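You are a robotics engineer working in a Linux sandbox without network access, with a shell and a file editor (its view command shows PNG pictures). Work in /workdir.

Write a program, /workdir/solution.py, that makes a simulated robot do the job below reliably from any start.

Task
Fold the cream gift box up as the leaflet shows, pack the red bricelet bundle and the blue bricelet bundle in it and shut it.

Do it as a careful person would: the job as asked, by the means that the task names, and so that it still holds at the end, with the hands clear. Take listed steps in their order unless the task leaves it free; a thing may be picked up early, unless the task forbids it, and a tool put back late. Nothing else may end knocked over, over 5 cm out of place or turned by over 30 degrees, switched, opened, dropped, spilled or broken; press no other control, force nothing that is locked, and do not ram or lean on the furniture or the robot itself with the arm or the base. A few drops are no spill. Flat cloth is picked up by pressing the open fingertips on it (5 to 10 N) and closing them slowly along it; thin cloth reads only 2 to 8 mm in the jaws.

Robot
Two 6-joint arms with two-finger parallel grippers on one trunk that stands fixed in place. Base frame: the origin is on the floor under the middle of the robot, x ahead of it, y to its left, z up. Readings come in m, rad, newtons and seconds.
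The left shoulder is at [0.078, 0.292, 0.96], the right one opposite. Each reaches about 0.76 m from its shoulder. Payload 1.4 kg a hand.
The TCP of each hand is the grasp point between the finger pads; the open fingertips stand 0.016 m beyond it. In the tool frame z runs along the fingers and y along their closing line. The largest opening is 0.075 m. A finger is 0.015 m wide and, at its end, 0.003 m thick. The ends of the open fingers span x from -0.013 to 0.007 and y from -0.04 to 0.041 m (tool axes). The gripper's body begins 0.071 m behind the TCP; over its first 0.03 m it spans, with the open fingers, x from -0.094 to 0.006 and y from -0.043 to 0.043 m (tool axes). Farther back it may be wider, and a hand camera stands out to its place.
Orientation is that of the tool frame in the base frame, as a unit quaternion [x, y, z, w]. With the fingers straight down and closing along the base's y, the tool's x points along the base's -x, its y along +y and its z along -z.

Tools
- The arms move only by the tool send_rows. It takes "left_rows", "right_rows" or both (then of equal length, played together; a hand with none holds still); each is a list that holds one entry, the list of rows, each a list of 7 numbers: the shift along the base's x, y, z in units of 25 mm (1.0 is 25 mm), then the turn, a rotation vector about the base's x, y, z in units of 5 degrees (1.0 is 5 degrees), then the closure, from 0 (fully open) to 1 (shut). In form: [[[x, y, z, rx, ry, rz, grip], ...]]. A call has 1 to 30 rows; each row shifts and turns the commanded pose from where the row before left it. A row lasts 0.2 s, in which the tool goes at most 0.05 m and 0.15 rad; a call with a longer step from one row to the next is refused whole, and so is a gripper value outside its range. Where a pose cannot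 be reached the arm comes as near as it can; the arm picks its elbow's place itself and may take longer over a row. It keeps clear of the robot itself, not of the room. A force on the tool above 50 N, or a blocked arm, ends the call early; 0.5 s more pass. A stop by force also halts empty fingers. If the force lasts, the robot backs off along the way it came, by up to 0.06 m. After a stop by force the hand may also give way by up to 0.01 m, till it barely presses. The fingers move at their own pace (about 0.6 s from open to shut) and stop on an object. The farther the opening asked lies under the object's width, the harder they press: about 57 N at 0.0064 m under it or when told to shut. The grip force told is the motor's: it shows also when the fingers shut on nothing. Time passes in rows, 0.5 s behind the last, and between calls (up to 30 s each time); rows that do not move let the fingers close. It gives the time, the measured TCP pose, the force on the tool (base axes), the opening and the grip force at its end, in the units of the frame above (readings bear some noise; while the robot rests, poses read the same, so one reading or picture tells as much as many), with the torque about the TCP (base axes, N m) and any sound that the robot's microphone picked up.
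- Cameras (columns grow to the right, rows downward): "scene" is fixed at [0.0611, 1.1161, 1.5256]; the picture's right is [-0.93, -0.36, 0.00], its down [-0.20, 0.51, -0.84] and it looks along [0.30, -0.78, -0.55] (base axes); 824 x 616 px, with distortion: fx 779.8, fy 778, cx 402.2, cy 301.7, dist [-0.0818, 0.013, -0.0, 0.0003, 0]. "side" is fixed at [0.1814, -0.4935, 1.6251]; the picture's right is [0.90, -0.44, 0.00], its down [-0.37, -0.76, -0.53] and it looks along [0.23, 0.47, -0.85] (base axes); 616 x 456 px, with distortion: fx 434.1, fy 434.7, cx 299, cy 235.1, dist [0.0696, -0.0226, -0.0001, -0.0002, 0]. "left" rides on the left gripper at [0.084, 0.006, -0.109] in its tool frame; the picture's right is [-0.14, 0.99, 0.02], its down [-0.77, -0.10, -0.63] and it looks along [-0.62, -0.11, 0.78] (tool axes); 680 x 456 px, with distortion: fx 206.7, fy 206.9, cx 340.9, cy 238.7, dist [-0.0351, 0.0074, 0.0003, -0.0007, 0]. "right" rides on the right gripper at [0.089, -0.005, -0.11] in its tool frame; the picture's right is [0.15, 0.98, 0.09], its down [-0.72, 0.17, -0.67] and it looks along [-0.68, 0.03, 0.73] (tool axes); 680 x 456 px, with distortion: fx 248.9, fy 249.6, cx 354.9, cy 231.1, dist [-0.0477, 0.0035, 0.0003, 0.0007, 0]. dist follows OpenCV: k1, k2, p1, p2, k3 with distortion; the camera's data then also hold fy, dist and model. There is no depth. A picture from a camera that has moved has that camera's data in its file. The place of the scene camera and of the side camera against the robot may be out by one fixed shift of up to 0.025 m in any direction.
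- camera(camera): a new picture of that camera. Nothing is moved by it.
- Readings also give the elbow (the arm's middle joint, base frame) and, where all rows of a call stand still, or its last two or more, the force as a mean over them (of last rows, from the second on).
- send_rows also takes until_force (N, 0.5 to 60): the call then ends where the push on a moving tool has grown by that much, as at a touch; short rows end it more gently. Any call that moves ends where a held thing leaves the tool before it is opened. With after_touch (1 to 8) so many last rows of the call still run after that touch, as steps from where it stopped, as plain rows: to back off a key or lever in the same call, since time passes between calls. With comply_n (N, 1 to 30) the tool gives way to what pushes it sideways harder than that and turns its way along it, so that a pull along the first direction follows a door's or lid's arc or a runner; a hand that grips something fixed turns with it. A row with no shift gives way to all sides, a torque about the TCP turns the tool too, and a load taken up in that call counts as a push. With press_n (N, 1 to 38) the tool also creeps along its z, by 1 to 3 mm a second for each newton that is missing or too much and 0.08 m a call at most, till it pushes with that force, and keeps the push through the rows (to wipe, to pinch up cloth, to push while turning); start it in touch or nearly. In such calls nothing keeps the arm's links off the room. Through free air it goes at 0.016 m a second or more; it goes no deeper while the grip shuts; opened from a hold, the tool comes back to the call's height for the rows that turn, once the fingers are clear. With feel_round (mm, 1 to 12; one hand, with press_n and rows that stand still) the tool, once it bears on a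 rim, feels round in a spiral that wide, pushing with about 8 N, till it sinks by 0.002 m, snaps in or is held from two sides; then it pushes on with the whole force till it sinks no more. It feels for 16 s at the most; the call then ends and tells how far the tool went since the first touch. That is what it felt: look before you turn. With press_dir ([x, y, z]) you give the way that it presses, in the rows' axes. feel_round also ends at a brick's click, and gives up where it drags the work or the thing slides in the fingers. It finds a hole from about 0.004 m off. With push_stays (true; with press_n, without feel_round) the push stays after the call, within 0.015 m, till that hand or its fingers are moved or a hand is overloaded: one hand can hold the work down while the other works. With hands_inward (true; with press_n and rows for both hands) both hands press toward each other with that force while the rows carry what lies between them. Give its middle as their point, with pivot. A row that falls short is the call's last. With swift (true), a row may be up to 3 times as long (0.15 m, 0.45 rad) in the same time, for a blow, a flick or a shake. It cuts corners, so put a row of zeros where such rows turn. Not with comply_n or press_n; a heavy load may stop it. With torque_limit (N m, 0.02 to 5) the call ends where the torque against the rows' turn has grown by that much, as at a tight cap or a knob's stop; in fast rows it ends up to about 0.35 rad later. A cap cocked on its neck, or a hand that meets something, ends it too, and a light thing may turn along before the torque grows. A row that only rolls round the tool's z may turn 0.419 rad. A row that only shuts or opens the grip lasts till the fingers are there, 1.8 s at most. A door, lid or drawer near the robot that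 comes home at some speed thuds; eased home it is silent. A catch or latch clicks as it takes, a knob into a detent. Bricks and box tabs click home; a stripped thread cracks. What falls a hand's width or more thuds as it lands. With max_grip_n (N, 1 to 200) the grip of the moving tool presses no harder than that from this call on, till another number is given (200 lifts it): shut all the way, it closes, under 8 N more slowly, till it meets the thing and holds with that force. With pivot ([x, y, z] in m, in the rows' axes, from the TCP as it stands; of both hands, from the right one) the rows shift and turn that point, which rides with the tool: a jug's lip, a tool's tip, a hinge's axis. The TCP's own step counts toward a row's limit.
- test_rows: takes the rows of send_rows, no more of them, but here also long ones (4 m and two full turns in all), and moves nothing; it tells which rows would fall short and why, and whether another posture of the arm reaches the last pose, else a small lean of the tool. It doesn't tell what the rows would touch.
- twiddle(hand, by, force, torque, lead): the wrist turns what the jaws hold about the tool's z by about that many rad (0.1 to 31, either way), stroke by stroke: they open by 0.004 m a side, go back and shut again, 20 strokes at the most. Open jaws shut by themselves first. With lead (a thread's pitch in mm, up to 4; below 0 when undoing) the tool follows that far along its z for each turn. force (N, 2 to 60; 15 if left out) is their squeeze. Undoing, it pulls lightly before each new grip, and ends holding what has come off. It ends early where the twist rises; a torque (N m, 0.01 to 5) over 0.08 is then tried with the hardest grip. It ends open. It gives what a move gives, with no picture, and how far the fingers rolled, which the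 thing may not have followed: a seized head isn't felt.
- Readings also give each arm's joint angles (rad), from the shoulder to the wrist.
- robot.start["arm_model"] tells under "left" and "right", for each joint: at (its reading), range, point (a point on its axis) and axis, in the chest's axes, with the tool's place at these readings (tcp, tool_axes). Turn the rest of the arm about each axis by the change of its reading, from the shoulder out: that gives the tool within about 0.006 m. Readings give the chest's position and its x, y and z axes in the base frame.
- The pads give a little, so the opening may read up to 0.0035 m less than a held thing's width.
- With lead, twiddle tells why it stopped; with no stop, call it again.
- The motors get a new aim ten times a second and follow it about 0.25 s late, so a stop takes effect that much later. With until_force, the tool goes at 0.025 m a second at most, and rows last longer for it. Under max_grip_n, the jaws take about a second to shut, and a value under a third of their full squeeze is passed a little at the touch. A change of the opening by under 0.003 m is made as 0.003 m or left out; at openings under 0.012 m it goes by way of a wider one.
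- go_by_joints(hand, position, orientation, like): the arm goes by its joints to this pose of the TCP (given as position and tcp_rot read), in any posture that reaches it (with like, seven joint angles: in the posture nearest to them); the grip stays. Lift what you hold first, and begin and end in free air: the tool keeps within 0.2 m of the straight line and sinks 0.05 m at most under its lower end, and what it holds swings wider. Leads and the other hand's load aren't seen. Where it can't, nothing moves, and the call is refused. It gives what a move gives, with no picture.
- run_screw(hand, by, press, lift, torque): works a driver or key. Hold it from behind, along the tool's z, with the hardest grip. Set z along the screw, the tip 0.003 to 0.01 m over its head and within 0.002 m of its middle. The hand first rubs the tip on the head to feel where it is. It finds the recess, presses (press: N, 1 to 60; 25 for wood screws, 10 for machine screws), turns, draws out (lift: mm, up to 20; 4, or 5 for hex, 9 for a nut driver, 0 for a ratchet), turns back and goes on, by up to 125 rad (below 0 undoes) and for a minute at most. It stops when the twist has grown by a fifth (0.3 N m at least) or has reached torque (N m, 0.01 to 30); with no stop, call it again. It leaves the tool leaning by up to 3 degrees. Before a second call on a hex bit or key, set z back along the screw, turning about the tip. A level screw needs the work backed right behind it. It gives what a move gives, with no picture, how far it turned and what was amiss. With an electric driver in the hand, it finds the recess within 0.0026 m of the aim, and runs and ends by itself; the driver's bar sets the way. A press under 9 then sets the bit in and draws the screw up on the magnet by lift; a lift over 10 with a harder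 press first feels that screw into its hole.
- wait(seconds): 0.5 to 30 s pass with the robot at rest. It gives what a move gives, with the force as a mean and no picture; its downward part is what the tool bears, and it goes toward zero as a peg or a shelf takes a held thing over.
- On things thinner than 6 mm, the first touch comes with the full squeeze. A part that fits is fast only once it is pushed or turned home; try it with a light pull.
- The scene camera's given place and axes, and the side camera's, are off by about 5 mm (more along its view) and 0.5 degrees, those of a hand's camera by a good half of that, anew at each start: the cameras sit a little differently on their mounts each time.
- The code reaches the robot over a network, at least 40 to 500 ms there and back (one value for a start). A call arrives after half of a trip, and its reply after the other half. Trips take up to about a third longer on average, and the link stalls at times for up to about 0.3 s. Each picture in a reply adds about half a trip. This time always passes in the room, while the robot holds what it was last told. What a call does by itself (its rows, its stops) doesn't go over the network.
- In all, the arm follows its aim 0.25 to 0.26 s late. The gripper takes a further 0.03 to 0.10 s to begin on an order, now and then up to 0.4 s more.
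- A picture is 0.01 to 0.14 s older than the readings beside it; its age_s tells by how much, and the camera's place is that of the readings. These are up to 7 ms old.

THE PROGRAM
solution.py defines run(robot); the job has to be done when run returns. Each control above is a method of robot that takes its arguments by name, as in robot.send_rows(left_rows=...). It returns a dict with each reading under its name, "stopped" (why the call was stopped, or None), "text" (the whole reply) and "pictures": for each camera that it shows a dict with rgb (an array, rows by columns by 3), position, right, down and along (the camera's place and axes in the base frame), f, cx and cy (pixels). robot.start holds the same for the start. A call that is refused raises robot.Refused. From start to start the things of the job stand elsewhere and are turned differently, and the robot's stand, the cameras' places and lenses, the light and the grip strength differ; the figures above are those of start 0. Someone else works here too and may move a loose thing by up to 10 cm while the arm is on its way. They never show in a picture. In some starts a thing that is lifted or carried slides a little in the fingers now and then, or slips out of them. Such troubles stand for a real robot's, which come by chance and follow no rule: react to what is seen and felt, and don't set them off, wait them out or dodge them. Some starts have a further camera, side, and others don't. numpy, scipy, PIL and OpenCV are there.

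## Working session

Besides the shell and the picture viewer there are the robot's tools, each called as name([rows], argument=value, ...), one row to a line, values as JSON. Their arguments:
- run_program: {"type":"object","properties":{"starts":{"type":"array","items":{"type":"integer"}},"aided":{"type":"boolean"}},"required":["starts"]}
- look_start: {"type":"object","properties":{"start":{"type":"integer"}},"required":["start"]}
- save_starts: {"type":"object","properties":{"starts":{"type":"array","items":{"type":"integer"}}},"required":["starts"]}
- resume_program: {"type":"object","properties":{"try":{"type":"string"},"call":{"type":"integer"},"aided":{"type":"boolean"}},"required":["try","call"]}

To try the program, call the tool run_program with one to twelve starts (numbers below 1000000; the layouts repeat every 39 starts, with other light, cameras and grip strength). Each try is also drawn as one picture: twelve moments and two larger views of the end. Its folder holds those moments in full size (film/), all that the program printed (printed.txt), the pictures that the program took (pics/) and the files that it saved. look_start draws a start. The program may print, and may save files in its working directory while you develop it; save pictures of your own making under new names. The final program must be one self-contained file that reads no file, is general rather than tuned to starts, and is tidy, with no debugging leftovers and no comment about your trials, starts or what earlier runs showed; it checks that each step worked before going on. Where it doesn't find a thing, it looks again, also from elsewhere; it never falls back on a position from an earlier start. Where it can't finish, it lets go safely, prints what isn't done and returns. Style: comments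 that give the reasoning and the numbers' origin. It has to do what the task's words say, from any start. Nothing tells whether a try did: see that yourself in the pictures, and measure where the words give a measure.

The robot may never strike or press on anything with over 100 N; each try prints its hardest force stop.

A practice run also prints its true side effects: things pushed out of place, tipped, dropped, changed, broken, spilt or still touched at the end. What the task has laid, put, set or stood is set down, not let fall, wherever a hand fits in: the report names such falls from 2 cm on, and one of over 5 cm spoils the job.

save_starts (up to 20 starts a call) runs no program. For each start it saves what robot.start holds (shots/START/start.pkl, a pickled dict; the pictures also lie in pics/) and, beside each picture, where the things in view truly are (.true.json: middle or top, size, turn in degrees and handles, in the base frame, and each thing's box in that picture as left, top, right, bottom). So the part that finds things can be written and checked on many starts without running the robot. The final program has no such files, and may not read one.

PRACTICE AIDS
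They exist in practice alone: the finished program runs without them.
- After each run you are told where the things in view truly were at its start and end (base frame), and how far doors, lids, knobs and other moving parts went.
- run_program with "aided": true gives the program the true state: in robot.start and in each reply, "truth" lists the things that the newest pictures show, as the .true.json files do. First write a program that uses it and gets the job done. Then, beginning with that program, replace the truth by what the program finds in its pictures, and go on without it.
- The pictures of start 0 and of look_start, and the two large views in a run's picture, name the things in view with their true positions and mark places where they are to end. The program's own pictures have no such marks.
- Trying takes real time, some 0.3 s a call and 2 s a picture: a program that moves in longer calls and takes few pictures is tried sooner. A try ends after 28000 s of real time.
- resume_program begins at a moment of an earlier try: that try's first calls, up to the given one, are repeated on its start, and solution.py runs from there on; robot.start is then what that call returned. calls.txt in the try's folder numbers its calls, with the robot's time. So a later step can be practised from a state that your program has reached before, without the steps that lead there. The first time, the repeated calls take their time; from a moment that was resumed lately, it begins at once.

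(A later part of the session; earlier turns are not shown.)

```bash
cd /workdir && ls && ls src && wc -l src/* && cat tmp/r.sh && cat mk.sh && cat dev/x2.py && cp -r src src_118
```

```text
__pycache__
dev
mk.sh
pics
runs
shots
solution.py
src
src_101
src_102
src_105
src_109
src_112
src_114
start0
tmp
a_head.py
b_arm.py
c_box.py
d_see.py
e_table.py
f_bench.py
g_fold.py
h_job.py
    97 src/a_head.py
   341 src/b_arm.py
   187 src/c_box.py
   348 src/d_see.py
   140 src/e_table.py
   148 src/f_bench.py
   617 src/g_fold.py
   463 src/h_job.py
  2341 total
# sh tmp/r.sh RESUME LAST TRIES
R=$1; [ "$R" = None ] || R="'$R'"
sed -i "s/^USE_TRUTH=False; RESUME=[^;]*; LAST=[^;]*; TRIES=[^;]*;/USE_TRUTH=False; RESUME=$R; LAST=$2; TRIES=$3;/" /workdir/dev/x2.py; cd /workdir; sh mk.sh x2 | grep -v attr
cat src/[a-y]_*.py dev/wrap.py dev/$1.py > solution.py && python3 tmp/lint.py
import copy
USE_TRUTH=False; RESUME=None; LAST=4; TRIES=3; SNAP={}
TR=open('trace.txt','w'); SEEN={}; LOOKS=[]; J=None
_print=print
def print(*a,**k):
    _print(*a,**k)
    if 'file' not in k: _print('  >>',*a,file=TR,flush=True)
def ints(v): return ','.join(str(int(round(x))) for x in np.ravel(v))
def tname(k):
    if isinstance(k,tuple): return ('left ' if k[1]*J.box.way<0 else 'right ')+{'wall':'side','wing':'lid wing'}.get(k[0],k[0])
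    return {'front':'front wall','rim':'wall top','inner':'inner wall','back':'back wall','flap':'lid flap'}.get(k,k)
def short(k): return (('n' if k[1]<0 else 'f')+{'wall':'W','wing':'G','front ear':'FE','back ear':'BE'}[k[0]]) if isinstance(k,tuple) else k
def tfolds(): return {k:SPY.T[tname(k)]['now'] for k in J.box.folds if tname(k) in SPY.T}
def mine(p): return J.g[0]+yawed(J.g[1])@(np.array(p)-J.g[2])
def tpose():
    b=SPY.T['box']; return mine([*b['centre'][:2],J.g[2][2]]),J.box.yaw+wrapped(b['yaw']+J.g[1]-J.box.yaw,180)
def NOTE(tag,*vals):
    t=f'#{SPY.n} {tag} '+' '.join(ints(v) if np.ndim(v) else v if isinstance(v,str) else f'{v:.3g}' for v in vals)
    if SPY.T and J.g:
        f={k:v for k,v in tfolds().items() if abs(v-SEEN.get(k,0))>2}; SEEN.update(f); c,y=tpose()
        t+=' | '+' '.join(f'{short(k)}={v:.0f}' for k,v in f.items())+f" | d{ints(J.box.from_base(c)[:2]*1000)},{y-J.box.yaw:.0f}"+(f" t{SPY.T['box']['tilt']}" if SPY.T['box']['tilt'] else '')
    if tag!='look': t+=' | '+' '.join(ints(h.tip*1000) for h in J.hands)
    print(t,file=TR,flush=True)
    if tag in SNAP: [cv2.imwrite(f'snap_{tag}{SPY.n}_{c}.png',SPY.r.camera(camera=c)['pictures'][c]['rgb'][...,::-1]) for c in SNAP[tag]]
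class DevJob(Job):
    def look(s,*creases):
        b=s.box; rec=dict(n=SPY.n,centre=b.centre,yaw=b.yaw,folds=dict(b.folds),creases=creases); q=0; V=None
        try: V=Job.look(s,*creases); q=s.clarity
        except Setback:
            if not(USE_TRUTH and SPY.T): raise
        finally:
            LOOKS.append(rec); ks=dict.fromkeys(k for c in creases for k in c)
            NOTE('look',f'q{q:.2f}',[*b.centre[:2]*1000,b.yaw],*[f'{short(k)}~{b.folds[k]:.0f}' for k in ks])
            if SPY.T: rec.update(tf=tfolds(),tp=tpose())
        if USE_TRUTH and SPY.T:
            b.folds.update(tfolds()); c,y=tpose()
            if norm(c-b.centre)>.005 or abs(y-b.yaw)>2: b.centre,b.yaw=c,y
        return V
    def survey(s):
        if RESUME:
            robot=SPY; fs=[pickle.load(open(f'/workdir/runs/{RESUME}/{f}','rb')) for f in os.listdir(f'/workdir/runs/{RESUME}') if f.startswith('state')]
            d=min(fs,key=lambda d:abs(d['time']-robot.start['time'])); SPY.n=d['n']; s.first=d['index']; SPY.T={**d['T'],**SPY.T} if SPY.T else {}
            restore(s,d); return True
        s.first=0; s.g=None; Job.survey(s); b=s.box
        if SPY.T:
            t=SPY.T['box']; v=np.subtract(SPY.T['lid']['centre'],t['centre']); s.g=(b.centre.copy(),wrapped(b.yaw-heading(v)+90,180),np.array([*t['centre'][:2],t['foot_top_z'][0]]))
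            NOTE('survey',b.pattern.size*1000,np.array(t['size'][:2])*1000,*[min(([*(mine(t['centre'])-x.centre)[:2]*1000,wrapped(t['yaw']+J.g[1]-heading(x.along),180)] for t in SPY.B),key=norm) for x in s.bundles.values()])
        return True
    def list_steps(s):
        S=Job.list_steps(s); F=S[0].act.func.__self__
        for x in S[:s.first]:
            for c in x.creases[:1]: F.felt[list(c)[0]]=F.felt[list(c)[-1]]=1
        return [x._replace(done=lambda:True) if i<s.first else x for i,x in enumerate(S)]
    def do_step(s,P,i,again):
        if i>=LAST or again>=TRIES: raise SystemExit(f'STOP at {i}')
        if not again:
            pickle.dump(dict(snapshot(s),time=s.rig.reply['time'],n=SPY.n,index=i,T=SPY.T),open(f'state{i}.pkl','wb'))
            print(f'== {i} {P.steps[i].name} #{SPY.n}',file=TR)
        return Job.do_step(s,P,i,again)
def main(robot):
    global J
    J=DevJob(robot); J.g=None
    try: u=J.work(); J.stand_back(); SEEN.clear(); NOTE('end'); print('UNDONE',u[0]) if u else print('ALL DONE')
    except SystemExit as e: print(e)
    finally: pickle.dump(LOOKS,open('looks.pkl','wb'))
```

```bash
cd /workdir && cat src/h_job.py
```

```text
# --------------------------------------------------------------------------------------
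# The job
# --------------------------------------------------------------------------------------

class Step(NamedTuple):
    name: str
    act: object       # makes the moves
    done: object      # tells, after a look, whether they worked
    creases: list     # the creases to measure in that look, with the angles they may have
    poses: list       # (role, tip, axes): the poses that are hardest to reach
    rests: list       # places that need the table under them
    room: np.ndarray  # places that have to be free of other things
    sure: object      # tells whether the creases' angles are better known by feel than by sight


class Planner:
    """Chooses where the box is to lie for each step: it is too long for any one place to do."""

    SHIFT_COST = 0.4   # sliding the box is worth it for this much less strain

    def __init__(self, bench, steps):
        self.bench, self.steps = bench, steps
        grid = np.array(list(product(span(0.28, 0.56, 0.01), span(-0.32, 0.14, 0.02), span(-30, 30, 5))))
        self.centres = grid * [1, bench.box.way, 0] + UP * bench.table.height
        self.yaws = grid[:, 2]
        self.costs = [self.cost(step, self.centres, self.yaws) for step in steps]

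    def placed(self, points, centres, yaws):
        return centres[..., None, :] + np.array(points) @ self.bench.box.axes_at(yaws).swapaxes(-1, -2)

    def cost(self, step, centres, yaws):
        box, table = self.bench.box, self.bench.table
        turns = box.axes_at(yaws)
        cost = 0.1 * (yaws / 30)**2 + (yaws / 28)**4 + ((centres[:, 0] - 0.42) / 0.35)**2
        for role, tip, axes in step.poses:
            cost += self.bench.hands[role].hand.strain(centres + turns @ tip, turns @ axes * [1, box.way, 1])
        inside = table.inside[map_cells(self.placed(step.rests, centres, yaws))].min(axis=1)
        free = table.free[map_cells(self.placed(step.room, centres, yaws))].min(axis=1)
        return cost + 4 * np.maximum(0, 1 - inside / 0.03)**2 + 10 * np.maximum(0, 1 - free / 0.02)**2

    def plan(self, first):
        """Centre and yaw for each step from `first` on; None for as long as the box may stay."""
        box = self.bench.box
        centres, yaws = np.vstack([self.centres, box.centre]), np.r_[self.yaws, box.yaw]
        to_go = [np.zeros(len(yaws))]
        for step, cost in zip(self.steps[first:][::-1], self.costs[first:][::-1]):
            cost = np.r_[cost, self.cost(step, centres[-1:], yaws[-1:])]
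            to_go.append(cost + np.minimum(to_go[-1], to_go[-1].min() + self.SHIFT_COST))
        choice, plan = -1, []
        for cost in to_go[:0:-1]:
            if cost[choice] > cost.min() + self.SHIFT_COST:
                choice = cost.argmin()
            plan.append((centres[choice], yaws[choice]))
        return plan


class Job(Bench):
    """The steps of the job, and the moving of box and bundles between them."""

    side_taken = 0  # the side of the tray that holds the first bundle

    def list_steps(self):
        """The leaflet's steps, with the packing put in before the lid is shut."""
        box, folds = self.box, Folds(self)
        flat = edge_stations(box.pattern.outline, 0.015)[0] @ box.pattern.outline
        flat = np.vstack([flat, box.pattern.outline])
        walled = flat.copy()
        tray = flat[:, 1] < folds.lid_start + 0.005
        walled[tray, 0] = np.clip(flat[tray, 0], -box.width / 2 - 0.02, box.width / 2 + 0.02)
        locked = np.maximum(walled, at(-1, -box.depth / 2 - 0.02))
        middles = [NONE, at(0, folds.lid_start + 0.06)]
        steps = []

        def add(name, act, done, creases, poses, rests, room, sure=lambda: False):
            low = [tip for _, tip, _ in poses if tip[2] < 0.02]
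            low += [corner for _, tip, axes in poses for corner in tip + BODY_CORNERS @ axes.T if corner[2] < 0.035]
            room = np.vstack([room, *rests, *low])
            steps.append(Step(name, act, done, creases, poses, middles + rests, room, sure))

        def started(name):
            return lambda: name in folds.started

        def felt(name, times=1):
            return lambda: folds.felt[name] >= times

        def stands(name, least):
            # Card on card is hard to see, so a fold that was felt twice counts as it is.
            return lambda: folds.felt[name] >= (1 if box.folds[name] >= least else 2)

        def add_panel(name, job, act, least, creases, room):
            add(name, act, stands(job.name, least), creases,
                [(job.role, job.start(), job.axes), (1 - job.role, job.held, job.holding)],
                [job.held, job.start()], room, felt(job.name, 2))

        at_rim, at_flap = (TRAY, folds.rim, astride(0)), (LID, at(0, folds.lid_end + box.height + 0.01), astride(45))
        # Each look takes in the panel before as well, as the hands may have knocked it back.
        creases = []
        for side, name in ((NEAR, "near"), (FAR, "far")):
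            job = folds.wall_job(side)
            creases = [{job.name: span(0, 110, 2)}, *creases[:1]] + [{(ear, side): span(-60, 30, 5)} for ear in EARS]
            add(f"the {name} side wall off the table", partial(folds.start_wall, side), started(job.name), creases,
                [(TRAY, folds.front_ear(side).at(folds.ear_length + 0.015, 4), folds.ear_end_pose(side, 0, 45, 15)[1]),
                 *((TRAY, *folds.ear_end_pose(side, *pose)) for pose in ((51, 45, 15), (40, 45, 55), (85, -30, 55))),
                 (LID, *folds.flat_holder(side))], [folds.front_ear(side).at(folds.ear_length, 0)], flat)
            add_panel(f"the {name} side wall up", job, partial(folds.side_wall, job), 84, creases, flat)
        for side, end in ((FAR, 1), (NEAR, 1), (NEAR, -1), (FAR, -1)):
            ear = "back ear" if end > 0 else "front ear", side
            add(f"a {ear[0]} in", partial(folds.ear, side, end), stands(ear, 78), [{ear: span(-60, 99, 3)}],
                [(TRAY, *folds.ear_pose(side, end, angle)) for angle in (10, 165)] + [(LID, *folds.ear_holder())],
                [], walled, felt(ear))
        wall, floor = folds.front_grips()
        front = [{"front": span(0, 72, 6), "rim": span(0, 72, 8)}, {"front": span(0, 72, 2)}, {"rim": span(0, 72, 3)}]
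        # Both creases keep some 50 degrees; the pictures tell their sum better than each of them.
        add("the front wall up", folds.bend_front,
            lambda: folds.felt["rim"] and box.folds["front"] + box.folds["rim"] > 45, front,
            [(LID, *wall), (LID, *floor), (TRAY, folds.front.at(2 * box.height + 0.03, 0), astride(-45)),
             (TRAY, folds.front.at(1.7 * box.height, 90), astride(-5))], [wall[0]], walled)
        add("the inner wall's tabs home", folds.lock_front, lambda: self.rig.clicks >= 2,
            [{("back ear", side): span(40, 100, 3)} for side in (NEAR, FAR)], [(LID, *floor), at_rim], [folds.rim],
            walled)
        lid = [{"back": span(0, 30, 3), "lid": span(-21, 21, 3)}, {"flap": span(0, 120, 2)}]
        add("the back wall up", folds.bend_back, felt("back"), lid,
            [at_rim, at_flap, (LID, at(0, box.depth / 2, box.height + box.depth), astride(45))], [folds.rim], locked)
        lid = lid + [{("wing", side): span(0, 110, 2)} for side in (NEAR, FAR)]
        for side, name in ((NEAR, "near"), (FAR, "far")):
            add(f"the lid's {name} wing up", partial(folds.start_wing, side), started(("wing", side)), lid,
                [at_rim] + [(LID, *folds.wing_pose(side, *pose)) for pose in ((0, 1, -0.04), (0,), (75,))],
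                [folds.rim], locked)
        for side, name in ((NEAR, "near"), (FAR, "far")):
            job = folds.wing_job(side)
            add_panel(f"the lid's {name} wing in", job, partial(folds.fold_over, job, 0.3), 90, lid, locked)
        add("the lid's flap in", folds.bend_flap, stands("flap", 40), lid,
            [at_rim, at_flap, (LID, *folds.flap_pose(1, 106))], [folds.rim], locked, felt("flap", 2))
        # The filled box is to stand well in from the table's edge.
        tray = list(box.pattern.panels["floor"].corners)
        for colour in COLOURS:
            add(f"the {colour} bundle packed", partial(self.pack, colour), lambda c=colour: c not in self.bundles, [],
                [(role, at(0.03, 0, 0.06), stance(END[role], END[role] * 10)) for role in (TRAY, LID)], tray, locked)
        add("the lid shut", folds.shut, lambda: box.lid_angle > 175,
            [{"back": span(0, 90, 10), "lid": span(0, 96, 6)}, {"lid": span(0, 96, 1.5)}, {"flap": span(20, 90, 10)}],
            [at_rim, (LID, at(0, folds.lid_end + 0.02), astride(45)),
             (LID, at(0, 0, box.height + 0.07), astride(55)),
             (TRAY, at(0, -box.depth / 2, box.height + 0.1), astride(5))], tray, locked)
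        return steps

    def grips(self, centre, yaw):
        """A place for each hand to press on while it slides the box to this pose."""
        box = self.box
        lid_start = box.depth / 2 + box.height
        places = [at(-0.015, 0.01), at(-0.015, lid_start + 0.06)]
        if max(box.folds.values()) < 5:
            places = [at(x, y) for x in (-0.05, 0, 0.05)
                      for y in span(-lid_start - 0.02, lid_start + box.depth, 0.04)]
        places = np.array(places)
        track = np.array([box.to_base(places), places @ box.axes_at(yaw).T + centre])
        costs = [np.sum(own.hand.strain(track, self.sliding(own.hand))
                        + 20 * (self.table.inside[map_cells(track)] < 0.02), axis=0) for own in self.hands]
        # Side by side, 0.2 m apart, the hands have a good lever and are out of each other's way.
        apart = ((track[:, None, :, 1] - track[:, :, None, 1]) * box.way).min(axis=0)
        lever = norm(places[None] - places[:, None])
        cost = (costs[0][:, None] + costs[1][None] + (np.maximum(0, 0.12 - apart) / 0.05)**2
                + ((lever - 0.22) / 0.1)**2)
        return places[list(np.unravel_index(cost.argmin(), cost.shape))]

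    @staticmethod
    def sliding(hand):
        return stance(hand.outward * 0.5 - AHEAD, hand.outward * 32 - AHEAD * 8)

    def next_stage(self, centre, yaw):
        """Poses for one slide toward a goal that keeps the box on the table and off other things."""
        box, table = self.box, self.table
        corners = box.footprint()
        middle = corners.mean(axis=0)
        here, goal = box.to_base(middle), centre + box.axes_at(yaw) @ middle
        direct = here + (goal - here) * min(1, 0.16 / max(norm(goal - here), 1e-6))
        parts = np.linspace(0, 1, 7)
        best = np.inf, None
        for x, y, share in product(span(-0.08, 0.08, 0.02), span(-0.08, 0.08, 0.02), (1, 0.5, 0)):
            yaws = box.yaw + parts * share * np.clip(yaw - box.yaw, -35, 35)
            middles = here + np.outer(parts, direct + [x, y, 0] - here)
            track = middles[:, None] + (corners - middle) @ box.axes_at(yaws).swapaxes(1, 2)
            free = table.free[map_cells(track)]
            crowding = np.maximum(0, 0.012 - free).sum(axis=1)
            overhang = np.maximum(0, 0.04 - table.inside[map_cells(middles)])
            cost = (norm(middles[-1] - goal) + np.radians(abs(yaw - yaws[-1])) * 0.25
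                    + 20 * (crowding.max() - crowding[0] + overhang.max() - overhang[0]))
            if cost < best[0]:
                best = cost, (middles - box.axes_at(yaws) @ middle, yaws, track.reshape(-1, 3))
        return best[1]

    def slide(self, centres, yaws):
        """Press two fingertips on the card and lead it through these poses."""
        box = self.box
        grips = dict(zip((own.hand for own in self.hands), self.grips(centres[-1], yaws[-1])))
        tracks = {hand: centres + box.axes_at(yaws) @ grip for hand, grip in grips.items()}
        self.rig.deploy({hand: To(track[0] + UP * 0.015, self.sliding(hand), 0.0, over=track[0, 2] + HIGH,
                                  finger=NONE) for hand, track in tracks.items()})
        # The card rubs on the table with about 0.4 of the push.
        self.rig.move({hand: [To(track[0], rows=3), To(push=-UP * 5)]
                       + [To(place, push=unit(place - before) * 2 - UP * 5, rows=3)
                          for before, place in zip(track, track[1:])] for hand, track in tracks.items()})
        # The soft arms fall short by up to a centimetre: aim that much farther.
        for _ in range(3):
            self.rig.move({hand: [To(hand.aim + level(track[-1] - hand.tip), rows=2)] for hand, track in tracks.items()})
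        box.centre, box.yaw = centres[-1], yaws[-1]
        self.rig.move({hand: [To(hand.tip, push=NONE, rows=3), To(hand.tip + UP * HIGH)] for hand in tracks})

    def lead(self, centres, yaws, sides):
        """Pinch one of these side walls and lead the box through these poses."""
        box = self.box
        turns = box.axes_at(yaws)
        hand, track, axes = min(
            ((own.hand, centres + turns @ at(side * box.width / 2, 0, box.height - 0.015),
              turns @ stance(camera * Y, END[role] * lean) * [1, box.way, 1])
             for (role, own), side, camera, lean in product(enumerate(self.hands), sides, (1, -1), (0, 15))),
            key=lambda choice: choice[0].strain(*choice[1:]).max() + norm(choice[1] - choice[0].arm.shoulder).max())
        self.stand_back(but=hand)
        hand.move(To(track[0] + UP * 0.035, axes[0], 0.03, over=box.centre[2] + HIGH, finger=NONE), speed=0.18)
        hand.move(To(track[0]), To(jaws=0.0, rows=4), To(rows=1), speed=0.06)
        Folds.check_pinch(hand)
        hand.move(*map(To, track, axes), To(rows=1), speed=0.06)
        NOTE("led", (hand.tip - track[-1]) * 1000, hand.strain(track, axes).max())
        box.centre, box.yaw = centres[-1], yaws[-1]
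        hand.move(To(jaws=0.025, rows=4), To(rows=1), To(track[-1] + UP * 0.05))

    def make_ready(self, planner, index):
        """Bring the box to where this step can be done, after moving bundles out of the way."""
        box = self.box
        for rounds in range(12):
            plan = planner.plan(index)
            rooms = [planner.placed(step.room, *pose) for step, pose in zip(planner.steps[index:], plan)]
            centres, yaws, swept = self.next_stage(*plan[0])
            # The fingers slip a little in each slide; after many, near enough has to do.
            there = (norm(centres[-1] - box.centre) < 0.006 + 0.002 * rounds
                     and abs(yaws[-1] - box.yaw) < 2 + rounds / 2)
            needed = np.vstack([rooms[0], swept])
            if not any(self.put_aside(colour, needed, np.vstack(rooms)) for colour in self.bundles):
                if there:
                    return
                upright = [side for side in (NEAR, FAR) if box.folds["wall", side] > 80]
                if upright:
                    self.lead(centres, yaws, upright)
                else:
                    self.slide(centres, yaws)
            self.look()
        raise Setback("the box does not slide to where it is needed")

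    @staticmethod
    def swings(bundle, goal):
        """The turns that would lay a bundle like its goal."""
        return wrapped(heading(goal.along) - heading(bundle.along), 180) + np.array([-180, 0, 180])

    def gripping(self, hand, bundle, goal):
        """Strain and axes of the best way to take a bundle across its band, and to lay it at its goal."""
        best = np.inf, None
        ends = np.tile(goal.centre + np.outer([0, HIGH], UP), (3, 1, 1))
        for camera, lean, roll in product((1, -1), span(-28, 28, 7), (-5, 0, 5)):
            # A lean along the bundle leaves the pads flat on its sides; one across it does not.
            axes = stance(bundle.along * camera, bundle.along * lean + np.cross(UP, bundle.along) * roll)
            laying = hand.strain(ends, (yawed(self.swings(bundle, goal)) @ axes)[:, None]).max(axis=1).min()
            strain = max(hand.strain(bundle.centre[None], axes)[0], laying) + (lean / 45)**2 + abs(roll) / 20
            if strain < best[0]:
                best = strain, axes
        return best

    def nudge(self, hand, bundle, goal):
        """Push a bundle that lies too far out or too close in to a better place, and give that place."""
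        home = unit(level(hand.arm.shoulder - bundle.centre))
        best = np.inf, None
        for turn, size in zip((0, 90, 180, 270), (BUNDLE_LENGTH, BUNDLE_WIDTH) * 2):
            way = yawed(turn) @ bundle.along
            stroke = bundle.centre + np.outer([-0.025 - size / 2, 0.075 - size / 2], way) + UP * 0.008
            moved = Bundle(bundle.centre + way * 0.075, bundle.along)
            room = np.minimum(self.table.inside, self.table.free)[map_cells(moved.spine())].min()
            cost = 3 * self.gripping(hand, moved, goal)[0] + 20 * (room < 0.04)
            # With the camera to one side, neither it nor the gripper's body comes low in a lean.
            for camera, lean in product((1, -1), span(-30, 60, 10)):
                axes = stance(np.cross(UP, home) * camera, home * lean)
                strain = hand.strain(stroke, axes).max() + (lean / 70)**2
                if strain < 2.5 and cost + strain < best[0]:
                    best = cost + strain, (*stroke, way, axes, moved.centre)
        if not best[1]:
            raise Setback("the bundle is out of reach")
        first, last, way, axes, place = best[1]
        # From far off the bundle is not seen exactly: a finger that lands on it tries farther back.
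        for back in (0, 0.015, 0.03):
            if not back or hand.tip[2] > first[2] + 0.006:
                hand.move(To(first - way * back + UP * 0.03, axes, 0.0, over=first[2] + 0.06, finger=NONE), speed=0.15)
                hand.move(To(first - way * back), speed=0.03)
                NOTE("rake", best[0], (hand.tip - first) * 1000)
        hand.move(To(last), To(last - way * 0.02), To(last - way * 0.02 + UP * 0.07), speed=0.04)
        return place

    def pick(self, colour, goal):
        """Take a bundle gently, in a way that suits its goal. Gives the hand and the bundle as it lay."""
        place, seen = self.bundles[colour].centre, None
        for leeway in np.linspace(0.007, 0.012, 6):
            bundle = self.bundles[colour] = seen or self.look_at_bundle(colour, place)
            place, seen = bundle.centre, None
            hand = self.nearer_hand(place)
            self.stand_back(but=hand)
            strain, axes = self.gripping(hand, bundle, goal)
            if strain > 1.2 and not self.in_tray(place):
                place = self.nudge(hand, self.look_at_bundle(colour, place), goal)
                continue
            grip = place + UP * GRIP_HEIGHT
            hand.move(To(grip + UP * 0.07, axes, WIDE, over=grip[2] + HIGH, finger=NONE), To(rows=1), speed=0.15)
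            # It may have been moved while the hand was on its way.
            seen = see_bundle(View(self.rig, hand.name), colour, place)
            NOTE("close", *([(seen.centre - place)[:2] * 1000] if seen else []))
            if not seen or norm(seen.centre - place) > leeway or abs(seen.along @ bundle.along) < cos(7):
                continue
            hand.move(To(jaws=BUNDLE_WIDTH + 0.016 if self.in_tray(place) else WIDE), To(grip), speed=0.06)
            hand.move(To(jaws=0.0, rows=1), To(rows=8), max_grip_n=GRIP_FORCE)
            NOTE("grip", hand.opening * 1000)
            if self.holds(hand):
                return hand, Bundle(level(hand.tip) + UP * place[2], bundle.along)
            self.let_go(hand)
            seen = None
        raise Setback(f"the {colour} bundle could not be taken")

    @staticmethod
    def holds(hand):
        return abs(hand.opening - BUNDLE_WIDTH) < 0.008

    def let_go(self, hand):
        hand.move(To(jaws=BUNDLE_WIDTH + 0.008, rows=1), To(rows=3))
        hand.move(To(level(hand.aim) + UP * (self.table.height + HIGH)), speed=0.05, max_grip_n=200)

    def carry(self, colour, goal):
        """Take a bundle, carry it as low as the box allows, set it down at the goal and let go."""
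        hand, bundle = self.pick(colour, goal)
        start, axes = hand.aim, hand.axes
        end = goal.centre + UP * GRIP_HEIGHT
        parts = np.linspace(0, 1, 21)
        path = start + np.outer(parts, end - start)
        strains = {swing: hand.strain(path, yawed(parts * swing) @ axes) for swing in self.swings(bundle, goal)}
        swing = min(strains, key=lambda swing: abs(swing) / 1000 + strains[swing].max() + 3 * strains[swing][-1])
        # Each place on the way has to clear what is within the bundle's reach of it.
        edges = self.box.to_base(self.box.edges(self.box.frames(self.box.folds))[0][0])
        tops = np.where(norm(level(path[:, None] - edges)) < 0.11, edges[:, 2], self.table.height).max(axis=1)
        path[:, 2] = tops + 0.012 + GRIP_HEIGHT
        way = [To(place, yawed(part * swing) @ axes) for place, part in zip(path, parts)]
        try:
            hand.move(*way, To(rows=1), speed=0.07)
            hand.move(To(hand.aim + 0.8 * level(end - hand.tip)), To(rows=1))
            NOTE("above", hand.opening * 1000)
            hand.move(To(level(hand.aim) + UP * (end[2] - 0.002)), To(rows=1), speed=0.04)
            NOTE("down", hand.opening * 1000)
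            if not self.holds(hand):
                raise Setback("the bundle has slipped out of the fingers")
            if hand.tip[2] > end[2] + BUNDLE_HEIGHT / 2:
                raise Setback("the bundle has caught on something")
        except Setback:
            if self.holds(hand):
                self.rig.relax()
                hand.move(To(start, axes, over=path[:, 2].max()), speed=0.05)
            raise
        finally:
            self.bundles[colour] = Bundle(level(hand.tip) + UP * goal.centre[2], goal.along)
            self.let_go(hand)

    def put_aside(self, colour, needed, later):
        """Move a bundle clear of the places needed now and, if it can be, of those needed later.

        Tells whether it was moved.
        """
        def room_beside(places):
            blocked = covered([self.box.to_base(self.box.pattern.outline)])
            blocked[map_cells(places)] = True
            return clearance_map(cv2.morphologyEx(blocked.astype(np.uint8), cv2.MORPH_CLOSE, np.ones((61, 61)),
                                                  borderType=cv2.BORDER_CONSTANT, borderValue=0) > 0)

        def gap(bundle):
            return norm(level(needed[:, None] - bundle.spine())).min()

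        bundle = self.bundles[colour]
        if gap(bundle) > 0.05:
            return False
        hand = self.nearer_hand(bundle.centre)
        others = [other.spine() for name, other in self.bundles.items() if name != colour]
        now = np.minimum.reduce([room_beside(np.vstack([needed, *others])), self.table.inside + 0.02, self.table.free])
        room = 4 * np.minimum(now, 0.065) + np.minimum(np.minimum(now, room_beside(later)), 0.09)
        places = MAP[::3, ::3].reshape(-1, 3) + UP * self.table.height
        reach = norm(level(places - hand.arm.shoulder))
        places = places[(reach > 0.25) & (reach < 0.48) & (places[:, 0] > 0.27) & (places @ hand.outward > 0)]
        best = -np.inf, None
        for along in yawed(np.arange(0, 180, 15)) @ AHEAD:
            merit = (room[map_cells(Bundle(places, along).spine())].min(axis=1)
                     - 0.05 * norm(places - bundle.centre) + 0.003 * abs(along @ bundle.along))
            if merit.max() > best[0]:
                best = merit.max(), Bundle(places[merit.argmax()], along)
        if gap(best[1]) < gap(bundle) + 0.01:
            return False
        NOTE("aside", best[1].centre[:2] * 1000, gap(best[1]) * 1000)
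        self.carry(colour, best[1])
        return True

    def in_tray(self, place):
        return np.all(np.abs(self.box.from_base(place)[:2]) < self.box.pattern.size[:2] / 2)

    def pack(self, colour):
        """Lay a bundle lengthwise in the tray, clear of the side wall where a wing is to go."""
        box = self.box
        hand = self.nearer_hand(self.bundles[colour].centre)
        side = -self.side_taken or (FAR if hand is self.hands[TRAY].hand else NEAR)
        place = at(side * (0.25 * box.width - 0.007), 0.006, CARD)
        self.carry(colour, Bundle(box.to_base(place), box.axes @ Y))
        seen = self.bundles[colour] = self.look_at_bundle(colour, box.to_base(place))
        # Wings and flap can nudge a bundle by a centimetre; the picture is good to half of that.
        off = np.abs(box.from_base(seen.spine()) - place)
        NOTE("packed", (box.from_base(seen.centre) - place)[:2] * 1000, off[:, 0].max() * 1000)
        if off[:, 0].max() < 0.014 and off[1, 1] < 0.018:
            self.side_taken = side
            del self.bundles[colour]

    def attempt(self, name, action, tries):
        """Try an action till it tells that it has worked; after each failure, free the hands."""
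        for again in range(tries):
            try:
                if action(again):
                    return True
                print(f"{name}: not yet as it should be")
            except (Setback, self.rig.robot.Refused) as trouble:
                print(f"{name}: {trouble}")
                # While there is packing to do, nothing stands higher than 0.1 m; then the lid does.
                self.rig.free_hands(self.table.height + 0.12 if self.bundles else 1.0)
        return False

    def check(self, step):
        self.look(*[] if step.sure() else step.creases)
        return step.done()

    def do_step(self, planner, index, again):
        step = planner.steps[index]
        if again and (self.check(step) or not all(earlier.done() for earlier in planner.steps[:index])):
            return True
        self.make_ready(planner, index)
        step.act()
        return self.check(step)

    def work(self):
        """Do the steps in their order. Gives the names of those that are not done."""
        if not self.attempt("the survey", lambda again: self.survey(), 3):
            return ["all of the job, as the blank and the bundles were not found"]
        planner = Planner(self, self.list_steps())
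        steps = planner.steps
        # A step may undo an earlier one, so the list is gone through from its top each time.
        for _ in range(2 * len(steps)):
            index = next(index for index, step in enumerate(steps) if not step.done())
            if not self.attempt(steps[index].name, partial(self.do_step, planner, index), 9):
                break
            if steps[-1].done():
                return []
        return [step.name for step in steps if not step.done()]


def run(robot):
    job = Job(robot)
    undone = job.work()
    with suppress(Setback, robot.Refused):
        job.stand_back()
    print("Not done: " + "; ".join(undone) if undone else "The box is folded, packed and shut.")
```

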